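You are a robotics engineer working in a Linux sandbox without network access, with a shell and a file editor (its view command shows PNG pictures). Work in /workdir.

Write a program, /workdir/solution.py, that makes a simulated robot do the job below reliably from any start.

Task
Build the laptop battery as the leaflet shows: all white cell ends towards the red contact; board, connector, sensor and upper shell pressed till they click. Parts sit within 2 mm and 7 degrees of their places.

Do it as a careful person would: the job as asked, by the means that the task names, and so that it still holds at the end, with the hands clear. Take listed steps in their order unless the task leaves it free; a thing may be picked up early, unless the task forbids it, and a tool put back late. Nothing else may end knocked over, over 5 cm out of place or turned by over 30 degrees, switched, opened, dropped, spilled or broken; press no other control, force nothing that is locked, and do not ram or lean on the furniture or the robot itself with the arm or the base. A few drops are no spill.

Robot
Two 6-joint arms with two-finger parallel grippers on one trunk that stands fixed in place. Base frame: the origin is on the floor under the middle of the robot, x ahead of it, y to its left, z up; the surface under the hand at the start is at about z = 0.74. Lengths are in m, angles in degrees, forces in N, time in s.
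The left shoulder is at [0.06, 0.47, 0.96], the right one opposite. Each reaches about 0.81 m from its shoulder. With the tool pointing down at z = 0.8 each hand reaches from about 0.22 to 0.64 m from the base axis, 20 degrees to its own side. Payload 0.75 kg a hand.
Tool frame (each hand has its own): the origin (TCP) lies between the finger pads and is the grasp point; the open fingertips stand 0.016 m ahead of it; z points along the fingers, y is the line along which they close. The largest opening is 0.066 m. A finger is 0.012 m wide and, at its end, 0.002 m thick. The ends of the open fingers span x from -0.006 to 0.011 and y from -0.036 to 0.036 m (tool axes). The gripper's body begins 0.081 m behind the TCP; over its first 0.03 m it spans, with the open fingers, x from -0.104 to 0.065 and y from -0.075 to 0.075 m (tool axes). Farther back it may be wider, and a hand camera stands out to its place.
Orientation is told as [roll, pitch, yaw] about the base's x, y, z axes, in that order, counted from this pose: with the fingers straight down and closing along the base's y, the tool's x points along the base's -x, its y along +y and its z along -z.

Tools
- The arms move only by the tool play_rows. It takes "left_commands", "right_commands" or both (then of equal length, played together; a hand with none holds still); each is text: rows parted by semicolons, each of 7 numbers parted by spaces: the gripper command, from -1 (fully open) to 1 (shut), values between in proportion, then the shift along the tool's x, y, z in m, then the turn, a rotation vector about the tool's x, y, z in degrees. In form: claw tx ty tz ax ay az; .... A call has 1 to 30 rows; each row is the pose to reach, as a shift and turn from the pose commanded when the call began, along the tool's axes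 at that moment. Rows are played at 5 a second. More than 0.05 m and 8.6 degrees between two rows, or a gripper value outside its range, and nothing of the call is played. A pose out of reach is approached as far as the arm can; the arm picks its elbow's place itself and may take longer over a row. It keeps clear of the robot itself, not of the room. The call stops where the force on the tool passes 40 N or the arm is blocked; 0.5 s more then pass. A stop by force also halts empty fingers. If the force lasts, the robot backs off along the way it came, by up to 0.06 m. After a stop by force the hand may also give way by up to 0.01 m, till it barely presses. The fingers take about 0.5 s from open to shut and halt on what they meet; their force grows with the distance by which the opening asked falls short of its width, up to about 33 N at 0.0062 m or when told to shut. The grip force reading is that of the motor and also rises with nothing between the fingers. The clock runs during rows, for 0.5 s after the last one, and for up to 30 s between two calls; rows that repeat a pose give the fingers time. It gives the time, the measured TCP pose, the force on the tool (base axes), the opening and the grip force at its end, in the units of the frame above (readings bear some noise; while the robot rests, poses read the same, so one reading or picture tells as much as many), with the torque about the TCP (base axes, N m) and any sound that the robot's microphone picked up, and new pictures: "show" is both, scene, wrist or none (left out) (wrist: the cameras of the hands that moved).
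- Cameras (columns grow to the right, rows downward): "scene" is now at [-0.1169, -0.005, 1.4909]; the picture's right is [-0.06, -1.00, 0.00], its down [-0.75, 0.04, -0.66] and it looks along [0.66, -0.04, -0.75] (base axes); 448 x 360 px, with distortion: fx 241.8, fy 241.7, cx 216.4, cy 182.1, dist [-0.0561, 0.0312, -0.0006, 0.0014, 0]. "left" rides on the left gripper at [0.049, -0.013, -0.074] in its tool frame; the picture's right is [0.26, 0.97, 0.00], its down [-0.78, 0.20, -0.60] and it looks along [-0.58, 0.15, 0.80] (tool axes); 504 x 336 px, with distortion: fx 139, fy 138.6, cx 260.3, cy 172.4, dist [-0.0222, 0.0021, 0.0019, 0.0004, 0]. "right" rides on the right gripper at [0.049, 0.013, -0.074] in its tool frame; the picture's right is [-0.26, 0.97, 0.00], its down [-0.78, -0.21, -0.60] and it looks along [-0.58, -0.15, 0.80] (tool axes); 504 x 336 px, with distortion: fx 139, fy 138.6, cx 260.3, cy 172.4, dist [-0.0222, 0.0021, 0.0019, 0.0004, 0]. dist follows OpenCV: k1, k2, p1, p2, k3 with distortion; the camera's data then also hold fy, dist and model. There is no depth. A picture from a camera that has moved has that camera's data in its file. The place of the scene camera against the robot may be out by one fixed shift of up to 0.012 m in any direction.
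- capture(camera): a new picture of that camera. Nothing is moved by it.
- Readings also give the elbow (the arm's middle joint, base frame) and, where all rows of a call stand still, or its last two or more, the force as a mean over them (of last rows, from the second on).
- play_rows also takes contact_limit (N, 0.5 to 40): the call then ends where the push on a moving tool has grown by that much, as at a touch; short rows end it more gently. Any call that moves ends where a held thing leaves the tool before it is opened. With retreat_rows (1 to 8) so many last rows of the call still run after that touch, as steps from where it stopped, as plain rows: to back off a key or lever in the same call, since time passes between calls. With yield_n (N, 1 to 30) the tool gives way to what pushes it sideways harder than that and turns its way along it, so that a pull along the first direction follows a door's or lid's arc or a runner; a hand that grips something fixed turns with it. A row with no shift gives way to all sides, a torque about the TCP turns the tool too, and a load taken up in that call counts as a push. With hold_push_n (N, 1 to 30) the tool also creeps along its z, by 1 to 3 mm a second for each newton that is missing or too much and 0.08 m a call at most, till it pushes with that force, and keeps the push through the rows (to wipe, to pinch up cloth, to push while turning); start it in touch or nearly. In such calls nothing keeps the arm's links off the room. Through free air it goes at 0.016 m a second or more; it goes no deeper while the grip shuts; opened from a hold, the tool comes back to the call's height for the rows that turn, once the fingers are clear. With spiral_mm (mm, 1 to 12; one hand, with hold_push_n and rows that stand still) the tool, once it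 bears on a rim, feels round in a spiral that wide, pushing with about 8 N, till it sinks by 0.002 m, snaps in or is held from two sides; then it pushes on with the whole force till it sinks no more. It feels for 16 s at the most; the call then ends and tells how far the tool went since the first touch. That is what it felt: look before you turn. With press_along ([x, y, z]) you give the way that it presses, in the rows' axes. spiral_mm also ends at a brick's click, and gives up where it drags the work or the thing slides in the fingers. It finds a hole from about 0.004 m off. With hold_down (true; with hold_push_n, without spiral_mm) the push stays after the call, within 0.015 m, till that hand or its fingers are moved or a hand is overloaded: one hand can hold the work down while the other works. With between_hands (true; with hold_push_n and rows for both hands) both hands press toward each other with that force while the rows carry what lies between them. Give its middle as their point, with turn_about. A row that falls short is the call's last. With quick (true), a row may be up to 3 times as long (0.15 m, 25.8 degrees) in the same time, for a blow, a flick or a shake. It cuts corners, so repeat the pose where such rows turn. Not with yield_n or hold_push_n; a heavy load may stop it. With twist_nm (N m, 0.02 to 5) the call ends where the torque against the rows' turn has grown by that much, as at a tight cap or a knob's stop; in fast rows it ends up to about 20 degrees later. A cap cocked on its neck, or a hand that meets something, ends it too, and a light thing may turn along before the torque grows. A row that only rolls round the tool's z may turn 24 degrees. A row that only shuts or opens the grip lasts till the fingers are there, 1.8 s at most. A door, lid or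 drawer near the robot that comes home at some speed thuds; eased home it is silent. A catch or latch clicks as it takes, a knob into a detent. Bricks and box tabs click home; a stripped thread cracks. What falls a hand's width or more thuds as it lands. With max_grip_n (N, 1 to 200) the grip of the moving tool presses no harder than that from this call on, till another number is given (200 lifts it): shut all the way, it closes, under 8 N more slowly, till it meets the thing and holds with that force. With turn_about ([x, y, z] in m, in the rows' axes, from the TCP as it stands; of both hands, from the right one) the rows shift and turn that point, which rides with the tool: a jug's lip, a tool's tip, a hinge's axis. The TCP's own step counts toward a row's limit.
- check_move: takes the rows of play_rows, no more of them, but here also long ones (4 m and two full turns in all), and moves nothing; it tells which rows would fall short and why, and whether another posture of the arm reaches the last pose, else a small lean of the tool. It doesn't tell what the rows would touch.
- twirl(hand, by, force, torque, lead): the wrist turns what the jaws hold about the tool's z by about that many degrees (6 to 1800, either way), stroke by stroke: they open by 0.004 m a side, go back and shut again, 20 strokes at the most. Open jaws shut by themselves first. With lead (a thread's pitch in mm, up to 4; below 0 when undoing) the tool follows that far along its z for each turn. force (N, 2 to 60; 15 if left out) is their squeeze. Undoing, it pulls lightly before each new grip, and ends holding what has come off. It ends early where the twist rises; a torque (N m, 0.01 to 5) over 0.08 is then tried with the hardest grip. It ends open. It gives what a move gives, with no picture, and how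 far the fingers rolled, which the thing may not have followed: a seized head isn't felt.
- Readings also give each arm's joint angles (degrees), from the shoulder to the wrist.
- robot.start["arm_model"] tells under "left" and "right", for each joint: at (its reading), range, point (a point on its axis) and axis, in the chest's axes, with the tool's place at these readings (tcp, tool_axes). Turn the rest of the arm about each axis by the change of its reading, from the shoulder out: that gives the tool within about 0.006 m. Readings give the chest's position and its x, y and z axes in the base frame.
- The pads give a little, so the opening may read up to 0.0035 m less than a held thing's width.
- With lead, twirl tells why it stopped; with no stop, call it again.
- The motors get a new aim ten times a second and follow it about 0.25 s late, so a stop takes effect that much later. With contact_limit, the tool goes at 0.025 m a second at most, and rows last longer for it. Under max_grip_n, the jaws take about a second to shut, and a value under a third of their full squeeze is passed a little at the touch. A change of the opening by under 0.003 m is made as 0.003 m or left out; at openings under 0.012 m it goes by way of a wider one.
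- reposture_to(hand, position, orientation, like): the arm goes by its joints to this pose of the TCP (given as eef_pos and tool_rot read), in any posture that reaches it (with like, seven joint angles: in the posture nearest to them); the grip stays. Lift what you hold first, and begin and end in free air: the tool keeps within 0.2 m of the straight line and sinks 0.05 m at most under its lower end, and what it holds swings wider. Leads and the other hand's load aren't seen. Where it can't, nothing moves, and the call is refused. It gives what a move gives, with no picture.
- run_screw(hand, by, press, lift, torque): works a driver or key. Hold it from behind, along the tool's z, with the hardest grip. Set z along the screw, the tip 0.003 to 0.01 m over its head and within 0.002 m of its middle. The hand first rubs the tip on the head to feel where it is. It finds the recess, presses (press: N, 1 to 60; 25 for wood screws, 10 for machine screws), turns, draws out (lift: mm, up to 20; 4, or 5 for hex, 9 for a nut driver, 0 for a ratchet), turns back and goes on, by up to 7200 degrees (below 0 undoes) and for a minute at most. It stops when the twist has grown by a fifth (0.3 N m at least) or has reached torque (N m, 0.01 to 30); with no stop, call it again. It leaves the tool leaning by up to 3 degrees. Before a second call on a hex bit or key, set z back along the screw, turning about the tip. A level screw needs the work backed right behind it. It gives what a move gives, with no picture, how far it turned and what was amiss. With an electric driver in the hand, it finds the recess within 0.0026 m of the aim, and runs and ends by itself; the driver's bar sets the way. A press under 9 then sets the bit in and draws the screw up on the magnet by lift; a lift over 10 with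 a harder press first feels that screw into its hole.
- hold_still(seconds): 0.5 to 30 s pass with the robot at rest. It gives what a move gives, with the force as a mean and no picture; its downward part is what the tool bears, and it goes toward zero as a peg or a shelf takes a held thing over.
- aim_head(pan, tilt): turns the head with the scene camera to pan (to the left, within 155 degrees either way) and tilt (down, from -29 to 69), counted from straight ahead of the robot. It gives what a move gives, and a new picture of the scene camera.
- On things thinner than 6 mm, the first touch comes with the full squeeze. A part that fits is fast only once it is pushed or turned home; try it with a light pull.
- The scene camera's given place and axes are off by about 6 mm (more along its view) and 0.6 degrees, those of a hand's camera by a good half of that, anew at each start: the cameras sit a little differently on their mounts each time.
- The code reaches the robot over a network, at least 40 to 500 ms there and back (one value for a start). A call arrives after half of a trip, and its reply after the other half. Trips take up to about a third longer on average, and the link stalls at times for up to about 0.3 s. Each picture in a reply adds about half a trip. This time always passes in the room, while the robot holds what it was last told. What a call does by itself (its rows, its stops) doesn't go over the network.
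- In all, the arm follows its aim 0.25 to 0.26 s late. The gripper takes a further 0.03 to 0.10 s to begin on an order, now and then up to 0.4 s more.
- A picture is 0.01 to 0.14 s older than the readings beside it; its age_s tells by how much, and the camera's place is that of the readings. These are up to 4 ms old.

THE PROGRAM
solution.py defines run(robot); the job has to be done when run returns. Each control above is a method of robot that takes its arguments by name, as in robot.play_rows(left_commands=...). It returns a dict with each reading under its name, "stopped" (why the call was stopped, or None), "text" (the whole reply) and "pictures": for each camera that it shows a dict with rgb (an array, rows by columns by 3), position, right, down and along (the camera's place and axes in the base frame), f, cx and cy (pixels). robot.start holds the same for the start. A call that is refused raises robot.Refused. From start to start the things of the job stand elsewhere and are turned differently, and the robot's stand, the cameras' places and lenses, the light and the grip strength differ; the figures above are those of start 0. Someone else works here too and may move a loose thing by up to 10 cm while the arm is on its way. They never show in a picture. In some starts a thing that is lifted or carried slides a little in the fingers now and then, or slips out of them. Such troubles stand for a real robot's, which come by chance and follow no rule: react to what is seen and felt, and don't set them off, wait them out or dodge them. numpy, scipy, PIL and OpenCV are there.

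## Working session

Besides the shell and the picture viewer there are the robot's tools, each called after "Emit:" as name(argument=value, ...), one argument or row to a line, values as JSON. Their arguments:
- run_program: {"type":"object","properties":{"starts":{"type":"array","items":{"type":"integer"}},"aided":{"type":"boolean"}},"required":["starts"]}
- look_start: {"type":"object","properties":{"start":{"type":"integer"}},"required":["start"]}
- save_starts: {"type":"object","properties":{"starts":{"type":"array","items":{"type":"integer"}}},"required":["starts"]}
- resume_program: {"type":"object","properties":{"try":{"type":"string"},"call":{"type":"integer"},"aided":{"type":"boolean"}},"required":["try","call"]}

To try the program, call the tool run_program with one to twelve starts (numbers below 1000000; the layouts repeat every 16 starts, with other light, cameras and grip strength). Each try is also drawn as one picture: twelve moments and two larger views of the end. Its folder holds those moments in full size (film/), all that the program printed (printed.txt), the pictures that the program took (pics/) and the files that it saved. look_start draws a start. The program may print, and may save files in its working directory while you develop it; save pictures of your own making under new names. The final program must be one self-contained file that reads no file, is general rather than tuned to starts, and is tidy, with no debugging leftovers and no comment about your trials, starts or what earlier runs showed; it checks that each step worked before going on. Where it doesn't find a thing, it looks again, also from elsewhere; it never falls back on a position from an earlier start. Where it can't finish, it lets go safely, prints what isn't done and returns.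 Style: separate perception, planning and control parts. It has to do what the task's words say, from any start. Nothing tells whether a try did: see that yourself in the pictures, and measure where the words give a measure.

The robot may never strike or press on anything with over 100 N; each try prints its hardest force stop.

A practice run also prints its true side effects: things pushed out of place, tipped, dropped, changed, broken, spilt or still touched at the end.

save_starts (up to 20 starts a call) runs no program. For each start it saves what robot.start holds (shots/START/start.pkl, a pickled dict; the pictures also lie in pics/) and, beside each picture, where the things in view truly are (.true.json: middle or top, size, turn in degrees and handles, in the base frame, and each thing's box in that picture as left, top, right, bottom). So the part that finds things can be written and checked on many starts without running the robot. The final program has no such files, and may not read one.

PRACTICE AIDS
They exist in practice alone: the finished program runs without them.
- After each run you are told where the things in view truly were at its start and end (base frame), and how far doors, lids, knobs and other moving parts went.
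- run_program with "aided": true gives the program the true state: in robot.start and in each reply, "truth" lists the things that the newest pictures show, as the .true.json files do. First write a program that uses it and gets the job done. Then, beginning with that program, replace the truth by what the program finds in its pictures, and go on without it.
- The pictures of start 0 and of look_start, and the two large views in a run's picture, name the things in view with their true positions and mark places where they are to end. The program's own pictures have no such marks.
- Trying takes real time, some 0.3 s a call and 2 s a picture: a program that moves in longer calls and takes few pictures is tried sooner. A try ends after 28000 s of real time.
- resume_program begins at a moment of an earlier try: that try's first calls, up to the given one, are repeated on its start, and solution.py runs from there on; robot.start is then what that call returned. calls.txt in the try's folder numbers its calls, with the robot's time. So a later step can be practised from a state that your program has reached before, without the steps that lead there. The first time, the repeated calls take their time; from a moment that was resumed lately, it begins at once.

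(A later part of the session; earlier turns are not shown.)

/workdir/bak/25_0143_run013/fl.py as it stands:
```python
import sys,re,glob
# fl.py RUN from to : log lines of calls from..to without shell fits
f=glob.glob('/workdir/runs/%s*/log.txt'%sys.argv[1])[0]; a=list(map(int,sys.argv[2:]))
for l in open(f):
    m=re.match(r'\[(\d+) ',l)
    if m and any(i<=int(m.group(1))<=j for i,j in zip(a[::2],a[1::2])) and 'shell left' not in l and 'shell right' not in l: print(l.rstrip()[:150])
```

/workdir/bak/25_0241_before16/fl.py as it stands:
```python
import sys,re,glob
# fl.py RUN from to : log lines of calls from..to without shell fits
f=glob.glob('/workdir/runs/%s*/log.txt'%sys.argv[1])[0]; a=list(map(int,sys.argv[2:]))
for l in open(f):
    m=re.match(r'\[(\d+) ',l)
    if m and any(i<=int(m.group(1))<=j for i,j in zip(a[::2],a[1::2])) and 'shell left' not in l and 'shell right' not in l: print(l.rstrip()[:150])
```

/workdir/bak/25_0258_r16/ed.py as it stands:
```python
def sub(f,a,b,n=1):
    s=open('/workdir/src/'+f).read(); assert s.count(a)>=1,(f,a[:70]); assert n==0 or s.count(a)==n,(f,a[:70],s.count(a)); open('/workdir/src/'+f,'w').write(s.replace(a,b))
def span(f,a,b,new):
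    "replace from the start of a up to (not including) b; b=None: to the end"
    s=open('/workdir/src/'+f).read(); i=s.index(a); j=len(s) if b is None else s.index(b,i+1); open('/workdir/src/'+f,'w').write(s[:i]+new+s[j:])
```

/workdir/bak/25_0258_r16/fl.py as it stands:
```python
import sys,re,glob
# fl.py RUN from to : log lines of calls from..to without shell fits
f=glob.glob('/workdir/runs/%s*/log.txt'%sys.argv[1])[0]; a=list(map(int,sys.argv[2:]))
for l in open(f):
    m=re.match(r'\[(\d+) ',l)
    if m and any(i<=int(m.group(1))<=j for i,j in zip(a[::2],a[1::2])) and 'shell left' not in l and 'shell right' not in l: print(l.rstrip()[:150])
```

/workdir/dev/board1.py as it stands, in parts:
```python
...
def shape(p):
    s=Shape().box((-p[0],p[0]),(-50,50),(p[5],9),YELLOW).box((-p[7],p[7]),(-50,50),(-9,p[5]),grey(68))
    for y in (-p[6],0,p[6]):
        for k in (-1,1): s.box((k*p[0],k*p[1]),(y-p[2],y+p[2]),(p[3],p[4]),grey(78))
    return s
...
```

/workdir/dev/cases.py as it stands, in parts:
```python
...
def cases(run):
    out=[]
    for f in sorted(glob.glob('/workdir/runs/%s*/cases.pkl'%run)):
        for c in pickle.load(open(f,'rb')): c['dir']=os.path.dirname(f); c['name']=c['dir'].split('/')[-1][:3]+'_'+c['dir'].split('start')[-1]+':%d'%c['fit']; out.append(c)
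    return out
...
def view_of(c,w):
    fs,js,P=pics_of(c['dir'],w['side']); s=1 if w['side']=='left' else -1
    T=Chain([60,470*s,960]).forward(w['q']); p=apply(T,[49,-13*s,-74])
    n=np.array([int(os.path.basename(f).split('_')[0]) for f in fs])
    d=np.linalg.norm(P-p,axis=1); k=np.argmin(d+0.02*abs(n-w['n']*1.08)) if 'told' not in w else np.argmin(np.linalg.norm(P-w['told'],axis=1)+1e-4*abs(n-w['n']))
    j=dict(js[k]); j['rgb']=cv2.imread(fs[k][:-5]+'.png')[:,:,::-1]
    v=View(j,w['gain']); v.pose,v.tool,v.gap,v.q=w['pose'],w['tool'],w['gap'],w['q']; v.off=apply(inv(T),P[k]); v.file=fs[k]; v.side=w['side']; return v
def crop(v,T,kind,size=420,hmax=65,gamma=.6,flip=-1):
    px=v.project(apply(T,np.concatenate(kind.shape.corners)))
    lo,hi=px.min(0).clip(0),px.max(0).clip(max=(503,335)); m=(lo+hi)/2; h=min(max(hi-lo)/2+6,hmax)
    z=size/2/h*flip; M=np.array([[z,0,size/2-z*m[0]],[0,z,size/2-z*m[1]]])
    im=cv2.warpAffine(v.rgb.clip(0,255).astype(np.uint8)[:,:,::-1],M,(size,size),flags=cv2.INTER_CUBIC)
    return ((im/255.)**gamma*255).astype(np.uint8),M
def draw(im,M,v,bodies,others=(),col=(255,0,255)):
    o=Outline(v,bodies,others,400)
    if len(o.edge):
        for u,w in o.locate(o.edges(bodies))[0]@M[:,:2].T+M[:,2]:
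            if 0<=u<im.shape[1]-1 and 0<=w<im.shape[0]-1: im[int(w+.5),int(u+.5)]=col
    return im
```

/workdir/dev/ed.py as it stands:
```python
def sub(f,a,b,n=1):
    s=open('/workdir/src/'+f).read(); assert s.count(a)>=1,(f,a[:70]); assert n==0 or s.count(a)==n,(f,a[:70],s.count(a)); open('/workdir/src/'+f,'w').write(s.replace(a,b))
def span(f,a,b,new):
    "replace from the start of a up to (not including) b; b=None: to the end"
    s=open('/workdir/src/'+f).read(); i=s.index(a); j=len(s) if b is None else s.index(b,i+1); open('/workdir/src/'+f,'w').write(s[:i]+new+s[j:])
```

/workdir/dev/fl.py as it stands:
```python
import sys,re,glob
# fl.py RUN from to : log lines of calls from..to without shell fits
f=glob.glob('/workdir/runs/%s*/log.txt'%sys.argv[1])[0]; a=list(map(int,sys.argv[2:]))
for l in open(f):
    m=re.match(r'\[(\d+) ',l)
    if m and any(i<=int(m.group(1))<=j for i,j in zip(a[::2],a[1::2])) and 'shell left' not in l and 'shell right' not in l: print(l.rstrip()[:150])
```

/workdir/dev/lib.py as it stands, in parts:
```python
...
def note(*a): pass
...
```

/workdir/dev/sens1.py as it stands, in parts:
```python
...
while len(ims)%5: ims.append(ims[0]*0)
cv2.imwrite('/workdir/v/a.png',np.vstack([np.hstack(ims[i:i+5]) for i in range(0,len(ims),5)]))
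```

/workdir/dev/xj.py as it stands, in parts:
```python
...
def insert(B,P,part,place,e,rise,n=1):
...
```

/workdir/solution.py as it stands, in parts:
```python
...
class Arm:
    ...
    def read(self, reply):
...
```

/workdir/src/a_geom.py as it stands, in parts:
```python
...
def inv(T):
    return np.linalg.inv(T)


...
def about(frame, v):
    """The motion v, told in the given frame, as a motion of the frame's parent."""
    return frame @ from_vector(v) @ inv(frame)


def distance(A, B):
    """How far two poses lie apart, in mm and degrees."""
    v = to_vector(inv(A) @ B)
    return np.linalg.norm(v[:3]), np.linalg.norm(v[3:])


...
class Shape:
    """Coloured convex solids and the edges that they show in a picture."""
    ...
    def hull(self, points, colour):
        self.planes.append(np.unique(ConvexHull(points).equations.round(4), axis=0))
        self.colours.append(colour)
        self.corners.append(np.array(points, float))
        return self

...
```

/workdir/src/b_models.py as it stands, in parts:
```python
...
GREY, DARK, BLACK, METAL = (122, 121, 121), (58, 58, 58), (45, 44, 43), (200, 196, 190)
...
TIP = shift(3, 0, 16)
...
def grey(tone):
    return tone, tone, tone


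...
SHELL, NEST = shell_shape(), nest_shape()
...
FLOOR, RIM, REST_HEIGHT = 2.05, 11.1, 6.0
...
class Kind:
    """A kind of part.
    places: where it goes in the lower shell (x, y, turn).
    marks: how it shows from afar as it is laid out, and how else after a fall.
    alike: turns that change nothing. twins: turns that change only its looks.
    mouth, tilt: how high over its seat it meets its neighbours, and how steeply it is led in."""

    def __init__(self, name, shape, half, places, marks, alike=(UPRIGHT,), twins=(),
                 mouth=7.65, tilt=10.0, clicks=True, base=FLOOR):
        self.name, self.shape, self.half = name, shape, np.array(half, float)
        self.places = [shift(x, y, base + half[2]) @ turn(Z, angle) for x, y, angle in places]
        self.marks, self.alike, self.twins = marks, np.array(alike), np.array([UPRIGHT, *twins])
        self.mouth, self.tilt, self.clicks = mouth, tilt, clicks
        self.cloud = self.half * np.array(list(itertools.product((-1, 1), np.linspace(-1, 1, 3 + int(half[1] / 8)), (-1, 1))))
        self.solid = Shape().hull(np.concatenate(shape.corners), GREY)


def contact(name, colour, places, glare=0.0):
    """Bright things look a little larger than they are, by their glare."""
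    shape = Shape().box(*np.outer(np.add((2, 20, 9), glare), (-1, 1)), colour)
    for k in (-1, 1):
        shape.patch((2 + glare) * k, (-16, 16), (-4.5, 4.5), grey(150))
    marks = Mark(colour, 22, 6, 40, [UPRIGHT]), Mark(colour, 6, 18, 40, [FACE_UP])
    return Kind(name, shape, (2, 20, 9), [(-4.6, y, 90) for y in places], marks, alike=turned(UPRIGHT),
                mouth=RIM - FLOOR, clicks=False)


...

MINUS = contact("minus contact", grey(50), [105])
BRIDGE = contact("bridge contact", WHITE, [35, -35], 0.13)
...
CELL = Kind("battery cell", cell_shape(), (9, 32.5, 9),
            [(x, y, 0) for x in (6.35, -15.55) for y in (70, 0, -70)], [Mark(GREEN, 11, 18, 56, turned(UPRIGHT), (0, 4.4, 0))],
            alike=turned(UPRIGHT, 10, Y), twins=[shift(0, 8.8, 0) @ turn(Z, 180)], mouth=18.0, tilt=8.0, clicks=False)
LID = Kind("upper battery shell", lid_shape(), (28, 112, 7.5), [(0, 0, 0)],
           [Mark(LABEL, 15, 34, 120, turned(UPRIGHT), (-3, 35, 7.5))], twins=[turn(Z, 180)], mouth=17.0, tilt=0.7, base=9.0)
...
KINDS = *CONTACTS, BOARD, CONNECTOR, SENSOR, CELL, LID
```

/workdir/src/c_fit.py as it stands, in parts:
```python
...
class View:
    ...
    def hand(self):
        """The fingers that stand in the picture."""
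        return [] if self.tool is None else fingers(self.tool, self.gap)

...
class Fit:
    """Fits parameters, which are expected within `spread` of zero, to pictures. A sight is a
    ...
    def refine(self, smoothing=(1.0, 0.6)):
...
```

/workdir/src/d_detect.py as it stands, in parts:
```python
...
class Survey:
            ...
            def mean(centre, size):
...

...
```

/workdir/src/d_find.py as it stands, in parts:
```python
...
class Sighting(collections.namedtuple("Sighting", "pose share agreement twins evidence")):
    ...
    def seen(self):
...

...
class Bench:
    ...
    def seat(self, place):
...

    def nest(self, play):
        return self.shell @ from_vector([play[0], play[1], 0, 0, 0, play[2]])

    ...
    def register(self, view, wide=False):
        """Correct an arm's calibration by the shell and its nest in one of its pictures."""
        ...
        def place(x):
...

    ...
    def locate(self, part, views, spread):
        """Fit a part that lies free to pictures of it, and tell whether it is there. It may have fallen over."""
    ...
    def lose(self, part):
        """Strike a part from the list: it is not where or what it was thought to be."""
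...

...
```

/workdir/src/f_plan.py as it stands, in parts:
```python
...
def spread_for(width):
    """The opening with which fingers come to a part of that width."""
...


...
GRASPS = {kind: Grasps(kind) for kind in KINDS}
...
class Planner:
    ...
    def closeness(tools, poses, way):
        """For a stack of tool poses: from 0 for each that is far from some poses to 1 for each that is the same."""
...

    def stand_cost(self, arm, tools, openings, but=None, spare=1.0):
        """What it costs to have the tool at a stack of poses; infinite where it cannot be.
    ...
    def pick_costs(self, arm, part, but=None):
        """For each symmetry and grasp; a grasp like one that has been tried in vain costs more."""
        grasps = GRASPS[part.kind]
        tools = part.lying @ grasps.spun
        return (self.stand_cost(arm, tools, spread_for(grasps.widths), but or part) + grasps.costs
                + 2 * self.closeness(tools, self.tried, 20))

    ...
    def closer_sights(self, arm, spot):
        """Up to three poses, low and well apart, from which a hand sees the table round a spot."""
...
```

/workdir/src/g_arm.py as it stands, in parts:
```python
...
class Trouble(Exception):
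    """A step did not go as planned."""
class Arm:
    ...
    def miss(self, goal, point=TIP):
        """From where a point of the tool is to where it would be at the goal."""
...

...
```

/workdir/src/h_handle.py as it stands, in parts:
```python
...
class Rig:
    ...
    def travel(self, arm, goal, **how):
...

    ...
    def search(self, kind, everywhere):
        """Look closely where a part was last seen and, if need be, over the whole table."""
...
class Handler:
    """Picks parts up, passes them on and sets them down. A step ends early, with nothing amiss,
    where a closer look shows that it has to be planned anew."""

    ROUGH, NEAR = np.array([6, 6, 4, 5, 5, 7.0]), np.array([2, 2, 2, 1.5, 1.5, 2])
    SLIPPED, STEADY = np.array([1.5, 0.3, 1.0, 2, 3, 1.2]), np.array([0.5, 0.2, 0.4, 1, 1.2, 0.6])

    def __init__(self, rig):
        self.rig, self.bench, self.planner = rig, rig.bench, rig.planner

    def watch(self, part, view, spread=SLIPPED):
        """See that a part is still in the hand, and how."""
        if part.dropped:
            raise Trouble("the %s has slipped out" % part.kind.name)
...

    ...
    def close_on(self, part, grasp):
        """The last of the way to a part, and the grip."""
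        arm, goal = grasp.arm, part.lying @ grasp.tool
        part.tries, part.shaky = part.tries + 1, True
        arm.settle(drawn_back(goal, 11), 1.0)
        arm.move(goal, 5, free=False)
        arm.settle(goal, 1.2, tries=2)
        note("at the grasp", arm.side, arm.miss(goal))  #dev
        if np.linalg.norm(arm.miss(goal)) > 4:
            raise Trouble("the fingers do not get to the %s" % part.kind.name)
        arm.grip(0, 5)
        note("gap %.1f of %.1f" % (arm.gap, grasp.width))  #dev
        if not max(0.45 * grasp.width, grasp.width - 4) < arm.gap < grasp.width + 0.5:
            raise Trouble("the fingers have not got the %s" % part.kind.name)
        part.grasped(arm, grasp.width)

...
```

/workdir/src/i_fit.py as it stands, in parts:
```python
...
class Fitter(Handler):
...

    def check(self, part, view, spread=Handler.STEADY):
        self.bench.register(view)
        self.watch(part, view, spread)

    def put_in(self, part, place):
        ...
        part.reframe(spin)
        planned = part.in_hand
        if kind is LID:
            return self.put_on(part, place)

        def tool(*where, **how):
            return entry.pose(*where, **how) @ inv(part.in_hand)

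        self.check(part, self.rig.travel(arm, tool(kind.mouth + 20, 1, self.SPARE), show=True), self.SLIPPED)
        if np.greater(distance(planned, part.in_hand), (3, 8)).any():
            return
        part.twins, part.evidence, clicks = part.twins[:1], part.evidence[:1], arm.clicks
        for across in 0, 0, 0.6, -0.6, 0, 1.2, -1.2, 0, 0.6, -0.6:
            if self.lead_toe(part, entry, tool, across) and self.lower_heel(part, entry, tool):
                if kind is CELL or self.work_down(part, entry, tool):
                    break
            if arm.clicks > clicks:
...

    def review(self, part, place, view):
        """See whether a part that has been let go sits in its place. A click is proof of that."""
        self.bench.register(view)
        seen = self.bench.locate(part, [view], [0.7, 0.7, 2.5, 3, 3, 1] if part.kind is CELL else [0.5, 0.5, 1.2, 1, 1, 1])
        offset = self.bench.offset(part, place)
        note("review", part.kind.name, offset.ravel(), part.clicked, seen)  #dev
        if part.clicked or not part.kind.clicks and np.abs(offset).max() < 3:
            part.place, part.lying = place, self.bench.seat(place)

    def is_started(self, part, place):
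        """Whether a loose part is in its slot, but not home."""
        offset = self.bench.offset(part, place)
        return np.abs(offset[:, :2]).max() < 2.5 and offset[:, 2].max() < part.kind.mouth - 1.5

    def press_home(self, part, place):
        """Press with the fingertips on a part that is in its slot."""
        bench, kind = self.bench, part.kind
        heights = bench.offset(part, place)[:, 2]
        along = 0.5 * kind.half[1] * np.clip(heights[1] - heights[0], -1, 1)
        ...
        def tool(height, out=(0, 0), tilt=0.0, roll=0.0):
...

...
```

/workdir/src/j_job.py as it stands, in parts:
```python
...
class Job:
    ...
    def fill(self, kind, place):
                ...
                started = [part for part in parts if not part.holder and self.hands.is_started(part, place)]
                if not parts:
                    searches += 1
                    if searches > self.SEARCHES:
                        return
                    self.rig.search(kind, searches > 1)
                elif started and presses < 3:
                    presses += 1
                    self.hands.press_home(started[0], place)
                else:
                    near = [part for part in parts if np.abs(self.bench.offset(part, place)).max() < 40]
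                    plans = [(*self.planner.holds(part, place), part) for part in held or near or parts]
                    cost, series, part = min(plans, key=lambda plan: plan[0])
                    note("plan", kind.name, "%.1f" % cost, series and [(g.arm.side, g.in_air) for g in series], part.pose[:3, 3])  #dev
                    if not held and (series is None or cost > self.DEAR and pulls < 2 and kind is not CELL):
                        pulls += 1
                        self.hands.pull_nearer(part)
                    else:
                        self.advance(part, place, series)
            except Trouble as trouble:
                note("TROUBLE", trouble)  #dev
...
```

```bash
cd /workdir; python3 dev/fl.py 016_start57 272 372 | grep -v "pins\|shell right" | cut -c1-170
```

```text
[275 660]  fit 105 held connector agr 0.13 len 170 [0.3 -0.1 -0.1 0.7 -0.9 -0.3] share 0.26 [0.0 -27.2]
[275 660]    truth held err [0.3 1.5 -1.1] tool [0.1 0.3 1.9] start off 2.0 tilt 63
[275 660] plan connector 0.6 (right,False) [411.3 22.5 853.9]
[276 665]  fit 107 held connector agr 0.38 len 170 [0.7 -0.0 -0.7 -2.2 -1.3 -0.3] share 0.37 [0.0 -37.1]
[276 665]    truth held err [1.4 -1.0 -0.8] tool [-1.1 1.4 0.6] start off 2.5 tilt 9
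[277 668]  fit 109 held connector agr 0.38 len 171 [0.1 -0.0 -0.1 0.2 -0.1 -0.1] share 0.38 [0.0]
[277 668]    truth held err [0.9 -0.6 -0.9] tool [-0.8 0.9 0.7] start off 1.5 tilt 11
[281 674] hover toe 12.9 heel 19.0 back 3.6 across 0.0
[282 676] dip toe 7.6 heel 13.8 back 3.3 across 1.0 wanted 1.7
[284 679]  fit 111 held connector agr 0.37 len 170 [0.0 -0.0 -0.1 0.6 -0.3 0.0] share 0.32 [0.0]
[284 679]    truth held err [0.2 -0.5 -1.1] tool [-0.8 0.3 0.9] start off 1.3 tilt 11
[288 685] hover toe 11.4 heel 17.4 back 2.8 across -0.7
[289 687] dip toe 7.2 heel 13.4 back 3.4 across -0.4 wanted 1.7
[291 690]  fit 113 held connector agr 0.33 len 169 [-0.1 0.1 -0.1 -0.1 -0.6 0.1] share 0.34 [0.0]
[291 690]    truth held err [0.1 -0.0 -1.2] tool [-0.3 0.2 1.2] start off 1.3 tilt 9
[293 694] hover toe 11.3 heel 17.3 back 2.0 across 0.4
[294 696] dip toe 6.7 heel 12.9 back 2.6 across 0.4 wanted 1.7
[296 699]  fit 115 held connector agr 0.38 len 169 [-0.2 -0.1 -0.1 0.6 -0.8 -0.0] share 0.46 [0.0]
[296 699]    truth held err [-0.2 -0.0 -0.8] tool [-0.2 -0.2 0.8] start off 0.9 tilt 8
[300 705] hover toe 12.3 heel 18.0 back 1.9 across -1.5
[301 707] dip toe 5.6 heel 11.6 back 2.9 across -1.7 wanted 1.7
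[303 710]  fit 117 held connector agr 0.34 len 169 [-0.0 0.0 -0.1 -0.1 -0.7 0.1] share 0.35 [0.0]
[303 710]    truth held err [0.3 -0.2 -1.5] tool [-0.5 0.3 1.4] start off 1.6 tilt 5
[307 716] hover toe 15.4 heel 21.4 back 3.7 across 0.8
[308 719] dip toe 1.8 heel 7.8 back 2.2 across 0.7 wanted 1.7
[309 720] slide toe 4.0 heel 9.9 back 0.6 across -0.7
[310 722] heel toe 4.8 heel 8.2 back -2.2 across 1.2
[311 724] slide toe 4.4 heel 10.0 back -3.9 across 1.3
[312 725] heel toe 4.1 heel 7.2 back -5.6 across 1.6
[313 727] slide toe 4.0 heel 9.2 back -6.3 across 1.5
[315 730]  fit 119 held connector agr 0.29 len 169 [0.3 0.0 -0.0 -0.2 -0.4 0.3] share 0.48 [0.0]
[315 730]    truth held err [-0.4 1.4 -1.0] tool [1.1 -0.4 1.3] start off 1.6 tilt 2
[316 732] hover toe 11.9 heel 17.8 back 2.4 across 1.1
[317 734] dip toe 3.0 heel 9.1 back 3.0 across 0.7 wanted 1.7
[318 736] slide toe 2.7 heel 8.6 back 2.3 across -0.5
[319 738] slide toe 2.8 heel 8.6 back 2.2 across -0.4
[320 740] slide toe 3.7 heel 9.4 back 2.3 across 0.0
[321 741] heel toe 3.4 heel 6.5 back 1.7 across 0.2
[323 744]  fit 121 held connector agr 0.33 len 170 [0.1 -0.0 -0.1 0.0 -0.5 0.1] share 0.34 [0.0]
[323 744]    truth held err [1.1 1.9 -2.0] tool [1.3 1.1 2.4] start off 3.0 tilt 3
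[326 749] hover toe 12.3 heel 18.4 back 3.4 across -1.2
[327 752] dip toe 4.3 heel 10.3 back 2.2 across 1.4 wanted 1.7
[328 753] slide toe 4.5 heel 10.1 back -5.5 across 1.7
[330 757]  fit 123 held connector agr 0.34 len 169 [0.0 -0.0 -0.0 0.0 -0.9 0.0] share 0.37 [0.0]
[330 757]    truth held err [0.4 1.9 -1.5] tool [1.4 0.4 2.0] start off 2.6 tilt 3
[333 762] hover toe 12.6 heel 18.5 back 2.0 across -0.1
[334 764] dip toe 3.1 heel 9.1 back 3.0 across 0.3 wanted 1.7
[335 765] slide toe 3.2 heel 9.0 back 2.6 across 0.4
[336 767] slide toe 4.2 heel 9.9 back 1.9 across 0.2
[337 769] slide toe 4.0 heel 9.6 back 1.8 across 0.1
[338 770] heel toe 4.3 heel 7.4 back 1.7 across 0.3
[340 774]  fit 125 held connector agr 0.30 len 169 [-0.1 0.1 -0.1 -0.5 -1.1 0.0] share 0.34 [0.0]
[340 774]    truth held err [0.1 1.7 -1.2] tool [1.3 0.1 1.7] start off 2.3 tilt 4
[341 776] hover toe 11.6 heel 17.5 back 2.5 across 0.5
[342 778] dip toe 3.1 heel 9.1 back 2.9 across 0.7 wanted 1.7
[343 780] slide toe 4.6 heel 10.5 back 1.6 across 0.4
[344 781] slide toe 4.6 heel 10.4 back 1.5 across 0.1
[345 783] slide toe 4.6 heel 10.3 back 1.4 across 0.1
[346 785] heel toe 4.3 heel 7.4 back 1.1 across 0.5
[348 788]  fit 127 held connector agr 0.36 len 166 [-0.2 -0.0 -0.1 0.1 -0.6 -0.1] share 0.47 [0.0]
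[348 788]    truth held err [1.2 1.1 -1.0] tool [0.7 1.2 1.3] start off 2.1 tilt 6
[349 790] hover toe 11.9 heel 17.7 back 2.8 across -0.8
[350 792] dip toe 6.1 heel 12.2 back 4.0 across -0.7 wanted 1.7
[351 793] TROUBLE the connector does not find its slot
[352 796] plan connector 2.0 (right,False) [506.1 -103.1 783.2]
[353 797]  fit 129 held connector agr 0.29 len 165 [-0.3 0.0 -0.3 0.0 -2.8 -0.0] share 0.12 [0.0]
[353 797]    truth held err [1.2 0.2 -1.4] tool [0.3 1.2 1.4] start off 2.2 tilt 14
[354 800]  fit 131 held connector agr 0.34 len 165 [-0.1 -0.0 -0.1 0.1 -0.5 0.0] share 0.26 [0.0]
[354 800]    truth held err [0.3 0.3 -1.3] tool [0.2 0.3 1.3] start off 1.5 tilt 12
[358 806] hover toe 12.2 heel 18.1 back 1.9 across -0.6
[359 808] dip toe 0.8 heel 6.9 back 3.1 across 0.0 wanted 1.7
[360 810] slide toe 1.8 heel 7.6 back -0.3 across 0.0
[361 812] heel toe 3.2 heel 6.5 back -0.7 across 0.6
[362 814] slide toe 2.8 heel 8.1 back -0.6 across 0.3
[363 815] heel toe 3.0 heel 6.2 back -1.0 across 0.6
[364 817] level toe 4.4 heel 4.1 back -1.0 across 0.7
[365 818]  fit 133 held connector agr 0.39 len 136 [0.2 -0.0 -0.1 -0.1 -0.4 0.2] share 0.42 [0.0]
[365 818]    truth held err [-0.2 -0.3 -1.2] tool [-0.6 -0.1 1.1] start off 1.4 tilt 1
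[365 818] down toe 3.6 heel 3.9 back -0.6 across 0.5
[370 826]  fit 135 held connector agr 0.38 len 136 [0.0 0.0 -0.1 -0.1 -0.3 0.1] share 0.30 [0.0]
[370 826]    truth held err [-0.1 -0.4 -0.9] tool [-0.6 -0.1 0.8] start off 1.1 tilt 1
[370 826] down toe 2.9 heel 3.2 back -0.5 across 0.5
```

```bash
cd /workdir; cat > dev/tilt1.py <<'E'
from cases import *
from multiprocessing import Pool
CC=[c for r in ('014_start4','016') for c in cases(r) if c['true']]
chains=[]; prev=None
for c in CC:
    key=(c['dir'],c['kind'],c['views'][-1]['side']) if c['tag']=='held' else None
    if key and key==prev: chains[-1].append(c)
    elif key: chains.append([c])
    prev=key
chains=[ch[:14] for ch in chains if any(c['spread'][0]<1 for c in ch) and KINDS[ch[0]['kind']] not in(LID,)]
SP=[[0.5,0.2,0.4,1,1.2,0.6],[0.5,0.2,0.4,1,2.5,0.6],[0.8,0.2,0.6,1.5,4,0.8]]
def one(i):
    ch=chains[i]; kind=KINDS[ch[0]['kind']]; out=[]; V=[view_of(c,c['views'][-1]) for c in ch]
    for sp in SP:
        H=None; errs=[]
        for c,v in zip(ch,V):
            old=inv(v.tool)@c['start']
            if H is None: H=old
            H=min([H@s for s in list(kind.alike)+list(kind.twins)],key=lambda h:distance(h,old)[1])
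            others=v.hand+[(KINDS[k].shape,T) for k,T in c['others']]+[(SHELL,c['shell'])]
            f=Fit([(v,lambda x:[(kind.shape,v.tool@about(TIP,x)@H)],others)],sp if c['spread'][0]<1 else c['spread']).search(swarm=600).refine()
            H=about(TIP,f.x)@H; T=v.tool@H
            if c['spread'][0]<1 and c['true']['tilt']<25:
                tilt=np.degrees(np.arcsin(abs(T[2,1]))) if kind is CELL else np.degrees(np.arccos(abs(T[2,2])))
                errs.append((tilt-c['true']['tilt'],np.linalg.norm(T[:3,3]-c['true']['at'])))
        out.append(errs)
    return kind.name,out
with Pool(2) as P: R=P.map(one,range(len(chains)))
for n in sorted({r[0] for r in R}):
    if n=='battery cell': continue
    for k,sp in enumerate(SP):
        E=np.array([e for r in R if r[0]==n for e in r[1][k]]); print(n,k,len(E),'tilt mean %.1f rms %.1f p90 %.1f | pos mean %.2f p90 %.2f'%(E[:,0].mean(),np.sqrt((E[:,0]**2).mean()),np.percentile(abs(E[:,0]),90),E[:,1].mean(),np.percentile(E[:,1],90)))
E
time dev/py dev/tilt1.py
```

```text
bridge contact 0 94 tilt mean -0.1 rms 1.5 p90 2.3 | pos mean 1.42 p90 2.56
bridge contact 1 94 tilt mean -0.4 rms 1.8 p90 2.7 | pos mean 1.45 p90 2.58
bridge contact 2 94 tilt mean -0.7 rms 2.6 p90 4.0 | pos mean 1.43 p90 2.23
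connector 0 65 tilt mean -0.4 rms 2.3 p90 3.9 | pos mean 1.66 p90 2.88
connector 1 65 tilt mean -0.9 rms 1.7 p90 2.3 | pos mean 1.62 p90 2.83
connector 2 65 tilt mean -1.0 rms 1.8 p90 2.3 | pos mean 1.44 p90 2.63
control board 0 20 tilt mean 0.7 rms 1.5 p90 2.4 | pos mean 1.20 p90 1.82
control board 1 20 tilt mean 0.5 rms 1.2 p90 1.6 | pos mean 1.14 p90 1.70
control board 2 20 tilt mean 0.5 rms 1.3 p90 2.2 | pos mean 1.12 p90 1.71
heat sensor 0 6 tilt mean 0.2 rms 0.8 p90 1.3 | pos mean 1.84 p90 3.09
heat sensor 1 6 tilt mean 0.3 rms 0.6 p90 1.0 | pos mean 1.84 p90 3.07
heat sensor 2 6 tilt mean 0.4 rms 0.8 p90 1.2 | pos mean 1.85 p90 3.08
minus contact 0 43 tilt mean -0.7 rms 1.4 p90 2.1 | pos mean 1.79 p90 3.52
minus contact 1 43 tilt mean -1.1 rms 4.0 p90 6.5 | pos mean 1.96 p90 4.05
minus contact 2 43 tilt mean -1.0 rms 5.6 p90 8.8 | pos mean 2.39 p90 5.35
plus contact 0 18 tilt mean -0.7 rms 1.6 p90 2.7 | pos mean 0.99 p90 1.46
plus contact 1 18 tilt mean -0.7 rms 1.5 p90 2.7 | pos mean 0.99 p90 1.49
plus contact 2 18 tilt mean -0.8 rms 1.5 p90 2.6 | pos mean 1.01 p90 1.44
real	1m47.718s
user	3m23.642s
sys	0m1.337s
```

```bash
cd /workdir; sed -e 's/^SP=.*/SP=[[0.5,0.2,0.4,1,1.2,0.6],[0.25,0.1,0.2,.5,.6,0.3],[0.01]*6]/' -e "s/not in(LID,)/in(MINUS,BRIDGE,PLUS)/" -e "s/'014_start4'/'014'/" dev/tilt1.py > dev/tilt2.py; time dev/py dev/tilt2.py; cat > dev/minus1.py <<'E'
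from cases import *
C=[c for r in ('016','014_start44','014_start45') for c in cases(r) if KINDS[c['kind']] is MINUS and c['true']]
ims=[]; seen={}
for c in C:
    k=(c['dir'],c['tag'],c['spread'][0]); seen[k]=seen.get(k,0)+1
    if seen[k]>1 or c['spread'][0]>5: continue
    v=view_of(c,c['views'][-1]); T=c['T'].copy(); T[:3,3]=c['true']['at']; im,M=crop(v,T,MINUS,260,gamma=.55); draw(im,M,v,[(MINUS.shape,T)],v.hand+[(SHELL,c['shell'])])
    cv2.putText(im,'%s %s %.1f'%(c['name'],c['tag'],np.linalg.norm(c['T'][:3,3]-T[:3,3])),(3,13),0,.42,(0,255,255),1); ims.append(im)
ims=ims[:20]
while len(ims)%5: ims.append(ims[0]*0)
cv2.imwrite('/workdir/v/a.png',np.vstack([np.hstack(ims[i:i+5]) for i in range(0,len(ims),5)]))
E
dev/py dev/minus1.py
```

```text
bridge contact 0 131 tilt mean -0.3 rms 1.5 p90 2.3 | pos mean 1.44 p90 2.47
bridge contact 1 131 tilt mean -0.1 rms 1.6 p90 2.6 | pos mean 1.51 p90 2.65
bridge contact 2 131 tilt mean 0.0 rms 1.8 p90 2.9 | pos mean 1.54 p90 2.69
minus contact 0 61 tilt mean -0.4 rms 1.3 p90 2.0 | pos mean 1.71 p90 3.51
minus contact 1 61 tilt mean -0.1 rms 1.0 p90 1.6 | pos mean 1.52 p90 2.83
minus contact 2 61 tilt mean 0.1 rms 1.0 p90 1.6 | pos mean 1.52 p90 2.73
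plus contact 0 32 tilt mean -0.4 rms 1.5 p90 2.6 | pos mean 0.91 p90 1.27
plus contact 1 32 tilt mean -0.4 rms 1.4 p90 2.5 | pos mean 0.90 p90 1.27
plus contact 2 32 tilt mean -0.3 rms 1.4 p90 2.4 | pos mean 0.89 p90 1.28
real	1m18.507s
user	2m26.207s
sys	0m0.956s
```

View /workdir/v/a.png

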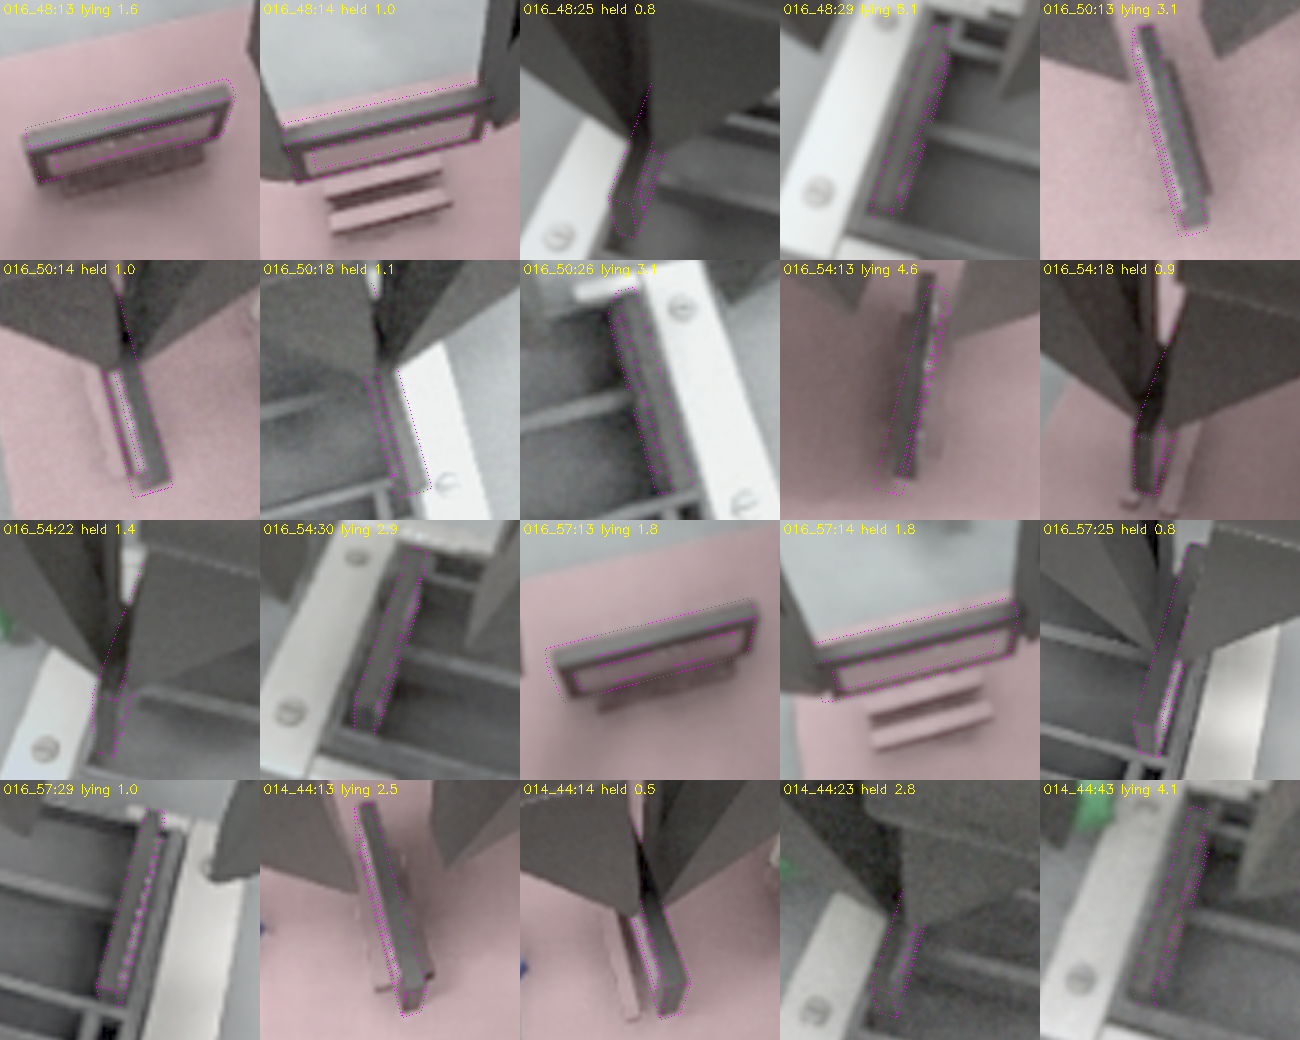

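```bash
cd /workdir; python3 - <<'E'
import sys; sys.path.insert(0,'dev')
from ed import *
sub('b_models.py','''    mouth, tilt: how high over its seat it meets its neighbours, and how steeply it is led in."""''','''    mouth, tilt: how high over its seat it meets its neighbours, and how steeply it is led in.
    plain: how plainly it shows against the lower shell, and so how far a picture of it there is trusted."""''')
sub('b_models.py','mouth=7.65, tilt=10.0, clicks=True, base=FLOOR):','mouth=7.65, tilt=10.0, clicks=True, base=FLOOR, plain=0.8):')
sub('b_models.py','self.mouth, self.tilt, self.clicks = mouth, tilt, clicks','self.mouth, self.tilt, self.clicks, self.plain = mouth, tilt, clicks, plain')
sub('b_models.py','def contact(name, colour, places, glare=0.0):','def contact(name, colour, places, glare=0.0, plain=0.4):')
sub('b_models.py','mouth=RIM - FLOOR, clicks=False)','mouth=RIM - FLOOR, clicks=False, plain=plain)')
sub('b_models.py','grey(50), [105])','grey(50), [105], plain=0.2)')
sub('h_handle.py','''    SLIPPED, STEADY = np.array([1.5, 0.3, 1.0, 2, 3, 1.2]), np.array([0.5, 0.2, 0.4, 1, 1.2, 0.6])''','''    SLIPPED = np.array([1.5, 0.3, 1.0, 2, 3.5, 1.2])''')
sub('i_fit.py','''    def check(self, part, view, spread=Handler.STEADY):
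        self.bench.register(view)
        self.watch(part, view, spread)
''','''    def check(self, part, view, carried=False):
        """See how the hand stands to the shell, and the part to the hand."""
        self.bench.register(view)
        self.watch(part, view, self.SLIPPED * (1 if carried else part.kind.plain))
''')
sub('i_fit.py','show=True), self.SLIPPED)','show=True), True)',2)
span('i_fit.py','    def review(self','    def is_started','''    def review(self, part, place, view):
        """See whether a part that has been let go sits in its place. A click is proof of that."""
        bench, spread = self.bench, part.kind.plain * np.array([1, 1, 3, 3, 3, 1.5])
        bench.register(view)
        seen = bench.locate(part, [view], spread)
        for goal in () if seen or part.clicked else self.planner.closer_sights(view.arm, part.lying[:3, 3]):
            view = self.rig.travel(view.arm, goal, show=True)
            bench.register(view)
            seen = seen or bench.locate(part, [view], 2 * spread)
        offset = bench.offset(part, place)
        note("review", part.kind.name, offset.ravel(), part.clicked, seen)  #dev
        if not seen and not part.clicked:
            bench.lose(part)
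            raise Trouble("the %s is not in its place" % part.kind.name)
        if part.clicked or not part.kind.clicks and max(np.abs(offset[:, :2]).max(), offset[:, 2].max()) < 3:
            bench.seat_part(part, place)

''')
sub('d_find.py','''    def nest(self, play):''','''    def seat_part(self, part, place):
        part.place, part.lying = place, self.seat(place)

    def nest(self, play):''')
sub('j_job.py','''                    self.hands.press_home(started[0], place)
''','''                    self.hands.press_home(started[0], place)
                elif started and self.bench.offset(started[0], place)[:, 2].max() < 3:
                    print("The %s sits in its place, but no click was heard." % kind.name)
                    self.bench.seat_part(started[0], place)
''')
sub('f_plan.py','''        """For each symmetry and grasp; a grasp like one that has been tried in vain costs more."""
        grasps = GRASPS[part.kind]
        tools = part.lying @ grasps.spun
        return (self.stand_cost(arm, tools, spread_for(grasps.widths), but or part) + grasps.costs
                + 2 * self.closeness(tools, self.tried, 20))''','''        """For each symmetry and grasp. A grasp like one that has been tried in vain costs more, and
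        so does one with a finger higher than the other: a cell would roll out under it."""
        grasps = GRASPS[part.kind]
        tools = part.lying @ grasps.spun
        return (self.stand_cost(arm, tools, spread_for(grasps.widths), but or part) + grasps.costs
                + 2 * self.closeness(tools, self.tried, 20) + 50 * np.abs(tools[..., 2, 1]) ** 3)''')
sub('h_handle.py','np.linalg.norm(arm.miss(goal)) > 4:','np.linalg.norm(arm.miss(goal)) > 4.5:')
E
grep -n "STOPPED\|SHORT" -B3 -A2 runs/016_start5*/log.txt | cut -c1-250; grep -n STEADY src/*
```

```text
runs/016_start50/log.txt-548-[529 1315]  fit 188 held upper battery shell agr 0.50 len 1022 [-0.1 -0.0 0.6 0.2 0.3 -0.1] share 0.41 [0.0]
runs/016_start50/log.txt-549-[529 1315]    truth held err [0.4 0.2 -0.5] tool [0.0 0.4 0.5] start off 0.5 tilt 0 
runs/016_start50/log.txt-550-[529 1315] plan upper battery shell 0.8 (right,False) [522.4 -74.8 769.5]
runs/016_start50/log.txt:551:[530 1318] STOPPED stopped in row 5 (right hand): the held thing left the tool; the commanded pose is now the measured one
runs/016_start50/log.txt-552-[530 1318] TROUBLE the right arm was stopped
runs/016_start50/log.txt-553-[545 1366] found upper battery shell (0.37,513,-92,748) (-0.02,517,-19,748) (-0.08,507,-86,748) (-0.22,513,-18,748) (-0.29,360,9,748)
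--
runs/016_start54/log.txt-364-[348 779]  fit 126 held heat sensor agr 0.35 len 170 [-0.4 0.1 1.0 0.3 1.0 -0.1] share 0.10 [0.0 -127.5 -191.8 -181.6]
runs/016_start54/log.txt-365-[348 779]    truth held err [0.6 0.1 2.1] tool [0.9 -0.3 -2.0] start off 3.2 tilt 90 
runs/016_start54/log.txt-366-[348 779] plan heat sensor 5.1 (right,False) (left,True) [504.6 -189.9 772.1]
runs/016_start54/log.txt:367:[350 788] STOPPED stopped in row 16 (right hand): the held thing left the tool; the commanded pose is now the measured one
runs/016_start54/log.txt-368-[350 788] TROUBLE the right arm was stopped
runs/016_start54/log.txt-369-[364 830] found heat sensor (0.59,458,-20,754) (0.32,458,-20,754) (0.03,455,-270,743) (0.02,470,-28,743) (0.02,470,-28,743)
```

```bash
cd /workdir; dev/build && dev/save r17 && python3 -c "import ast;ast.parse(open('solution.py').read())" && dev/py dev/plan1.py 0 2 9 12
```

```text
0 15s mi:RL 4.2 br:R 1.6 br:R 0.9 pl:R 0.9 boa:Rl 4.3 con:Rlr 5.8 PULL(('r', 'lean 40', array([-68., -55.]), array([-62., -50.]))) sen:RLr 8.7 cel:L 1.3 cel:R 1.1 PULL(('l', 'lean 8', array([-16., -34.]), array([-13., -27.]))) bat:NONE cel:L 2.4 cel:L 4.4!23 PULL(('l', 'lean 48', array([-86.,   6.]), array([-80.,   6.]))) cel:Lr 4.6 she:L 10.5
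2 7s mi:R 2.0 br:R 1.1 br:R 0.9 pl:R 0.9 boa:Rlr 7.1 con:Rlr 8.4 sen:Lr 3.9 cel:R 1.3 cel:R 1.1 PULL(('l', 'lean 0', array([-38.,   1.]), array([-30.,   1.]))) bat:NONE cel:L 1.4 cel:R 10.3!4 cel:Lr 10.8!54 she:R 1.6
9 13s mi:RL 4.4 br:R 3.5 br:R 1.0 pl:R 2.0!10 boa:Rl 11.6!33 con:Lr 3.3 sen:RLr 8.5!7 cel:L 1.4 cel:R 1.3 PULL(('l', 'lean 0', array([-63.,   0.]), array([-55.,   0.]))) bat:NONE cel:L 1.5 cel:Lr 7.1 cel:Lr 8.4!37 PULL(('r', 'lean 48', array([-87., -15.]), array([-35.,  -6.]))) she:R 4.6
12 7s mi:RL 4.5 br:R 1.5 br:R 0.9 pl:R 0.9 boa:Rl 4.5 con:Rlr 5.8 sen:RLr 7.3 cel:L 1.3 cel:R 1.1 PULL(('l', 'lean 8', array([-37.,  -7.]), array([-30.,  -5.]))) bat:NONE cel:L 0.9 cel:L 1.5 cel:Lr 5.2 she:R 3.2
```

```bash
cd /workdir; python3 - <<'E'
import sys; sys.path.insert(0,'dev')
from ed import *
sub('b_models.py','Shape().hull(np.concatenate(shape.corners), GREY)','Shape().hull(np.concatenate(shape.corners).clip(-self.half, self.half), GREY)')
E
dev/py dev/plan1.py 0 1 2 3 4 5 6 7 8 9 10 11 12 13 14 15
```

```text
0 17s mi:RL 4.2 br:R 1.6 br:R 0.9 pl:R 0.9 boa:Rl 4.3 con:Rlr 5.8 PULL(('r', 'lean 40', array([-68., -55.]), array([-62., -50.]))) sen:RLr 8.7 cel:L 1.3 cel:R 1.1 cel:Lr 4.7 cel:L 2.4 cel:L 4.4!23 PULL(('l', 'lean 48', array([-86.,   6.]), array([-80.,   6.]))) cel:Lr 4.6 she:L 10.5
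1 11s mi:RL 4.1 br:RL 4.1 br:R 3.1 pl:R 1.0 boa:Rl 5.0 con:Rl 3.8 sen:Lr 4.3 cel:L 1.3 cel:L 1.2 cel:R 1.9 cel:L 0.9 cel:L 1.1 cel:L 9.0!46 she:L 3.7!1
2 8s mi:R 2.0 br:R 1.1 br:R 0.9 pl:R 0.9 boa:Rlr 7.1 con:Rlr 8.4 sen:Lr 3.9 cel:R 1.3 cel:R 1.1 cel:R 2.5 cel:L 1.4 cel:R 10.3!4 cel:Lr 10.8!54 she:R 1.6
3 7s mi:RL 4.1 br:RL 4.1 br:R 3.1 pl:R 1.0 PULL(('r', 'lean 32', array([-63.,  -3.]), array([-43.,  -2.]))) boa:Rl 4.0 con:Rl 3.7 sen:Rl 7.2!7 cel:L 1.3 cel:L 1.1 cel:R 2.0 cel:L 0.9 cel:L 1.0 cel:L 3.1 she:R 11.1
4 26s mi:L 3.5!2 br:RL 5.7!2 br:LL 5.3 pl:LL 9.3 boa:Rl 11.2!68 con:Lrl 5.8 sen:RRl 7.6 cel:L 1.5 cel:L 1.5 cel:LL 5.8 cel:L 2.5 cel:L 3.7 cel:L 4.4 she:L 0.8
5 7s mi:RL 4.3 br:RL 4.4 br:R 1.1 pl:R 0.9 boa:Rl 3.9 con:Rl 5.8 sen:RLr 7.2 cel:L 1.3 cel:L 1.4 cel:R 3.3!12 cel:L 1.2 cel:L 5.6!10 cel:Lr 9.5!46 she:L 3.9
6 6s mi:L 2.1 br:RL 4.0 br:RL 4.1 pl:R 1.6 boa:Rl 3.8 con:Lrl 9.9 sen:Rl 7.0!27 cel:L 1.4 cel:L 1.1 cel:L 2.1 cel:L 1.3 cel:L 1.4 cel:L 7.1!56 she:L 8.3!67
7 12s mi:RL 4.2 br:RL 4.2 br:R 1.1 pl:R 0.9 boa:Rl 6.8!8 con:Rlr 6.9 sen:RLr 7.1 cel:L 1.3 cel:L 1.3 cel:Lr 4.5 cel:L 1.0 cel:L 1.2 cel:Lr 8.2!37 PULL(('r', 'lean 32', array([-63.,  -1.]), array([-24.,  -0.]))) she:R 3.7
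8 6s mi:RL 4.2 br:R 1.5 br:R 0.9 pl:R 0.9 boa:Rl 4.5 con:Rlr 5.8 sen:Rlr 11.3 cel:L 1.3 cel:R 1.1 cel:R 2.3 cel:L 1.0 cel:L 1.9 cel:Lr 9.3!44 she:RR 8.7!7
9 7s mi:RL 4.4 br:R 3.5 br:R 1.0 pl:R 2.0!10 boa:Rl 11.6!33 con:Lr 3.3 sen:RLr 8.5!7 cel:L 1.4 cel:R 1.3 cel:R 1.9 cel:L 1.0 cel:Lr 7.1 cel:Lr 8.4!37 PULL(('r', 'lean 48', array([-87., -15.]), array([-35.,  -6.]))) she:R 4.6
10 6s mi:RL 4.4 br:RL 4.4 br:RL 5.2 pl:R 1.5 boa:Rl 3.9 con:Rl 5.8 sen:Lr 6.0 cel:L 1.3 cel:L 1.3 cel:R 2.2 cel:L 0.9 cel:L 0.9 cel:L 1.5 PULL(('l', 'lean 40', array([-38.,  -1.]), array([-13.,  -0.]))) she:L 5.8
11 8s mi:RL 4.1 br:RL 4.2 br:RL 4.9 pl:R 1.5 boa:Rl 4.9 con:Lr 6.0 sen:RLr 9.0 cel:L 1.3 cel:L 1.3 cel:R 2.1 cel:L 1.0 cel:L 7.0!39 PULL(('l', 'lean 32', array([-38.,  -4.]), array([-30.,  -3.]))) cel:Lr 12.2!71 she:L 6.1
12 5s mi:RL 4.5 br:R 1.5 br:R 0.9 pl:R 0.9 boa:Rl 4.5 con:Rlr 5.8 sen:RLr 7.3 cel:L 1.3 cel:R 1.1 cel:Lr 4.5 cel:L 0.9 cel:L 1.6 cel:Lr 5.2 she:R 3.2
13 5s mi:RL 4.3 br:R 1.5 br:R 0.9 pl:R 0.9 boa:Rl 4.8 con:Rlr 6.7 sen:RLr 7.0 cel:L 1.3 cel:R 1.1 cel:R 1.9 cel:L 1.0 cel:R 1.0 cel:Lr 4.2 she:R 3.6
14 8s mi:RL 4.0 br:RL 4.0 br:RL 4.0 pl:R 1.6 boa:Rl 3.7 con:Rl 3.8 cel:L 1.4 cel:L 1.1 cel:L 1.6 cel:L 1.0 cel:L 1.1 cel:L 1.2 she:L 3.8
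15 7s mi:RL 4.1 br:RL 4.1 br:R 3.1 pl:R 1.0 boa:Rl 5.6 con:Rl 3.7 sen:Lr 5.0 cel:L 1.3 cel:L 1.1 cel:R 1.9 cel:L 0.9 cel:L 1.0 cel:L 1.4 she:LL 5.1
```

```bash
cd /workdir; dev/build && dev/save r17
```

```text
(no output)
```

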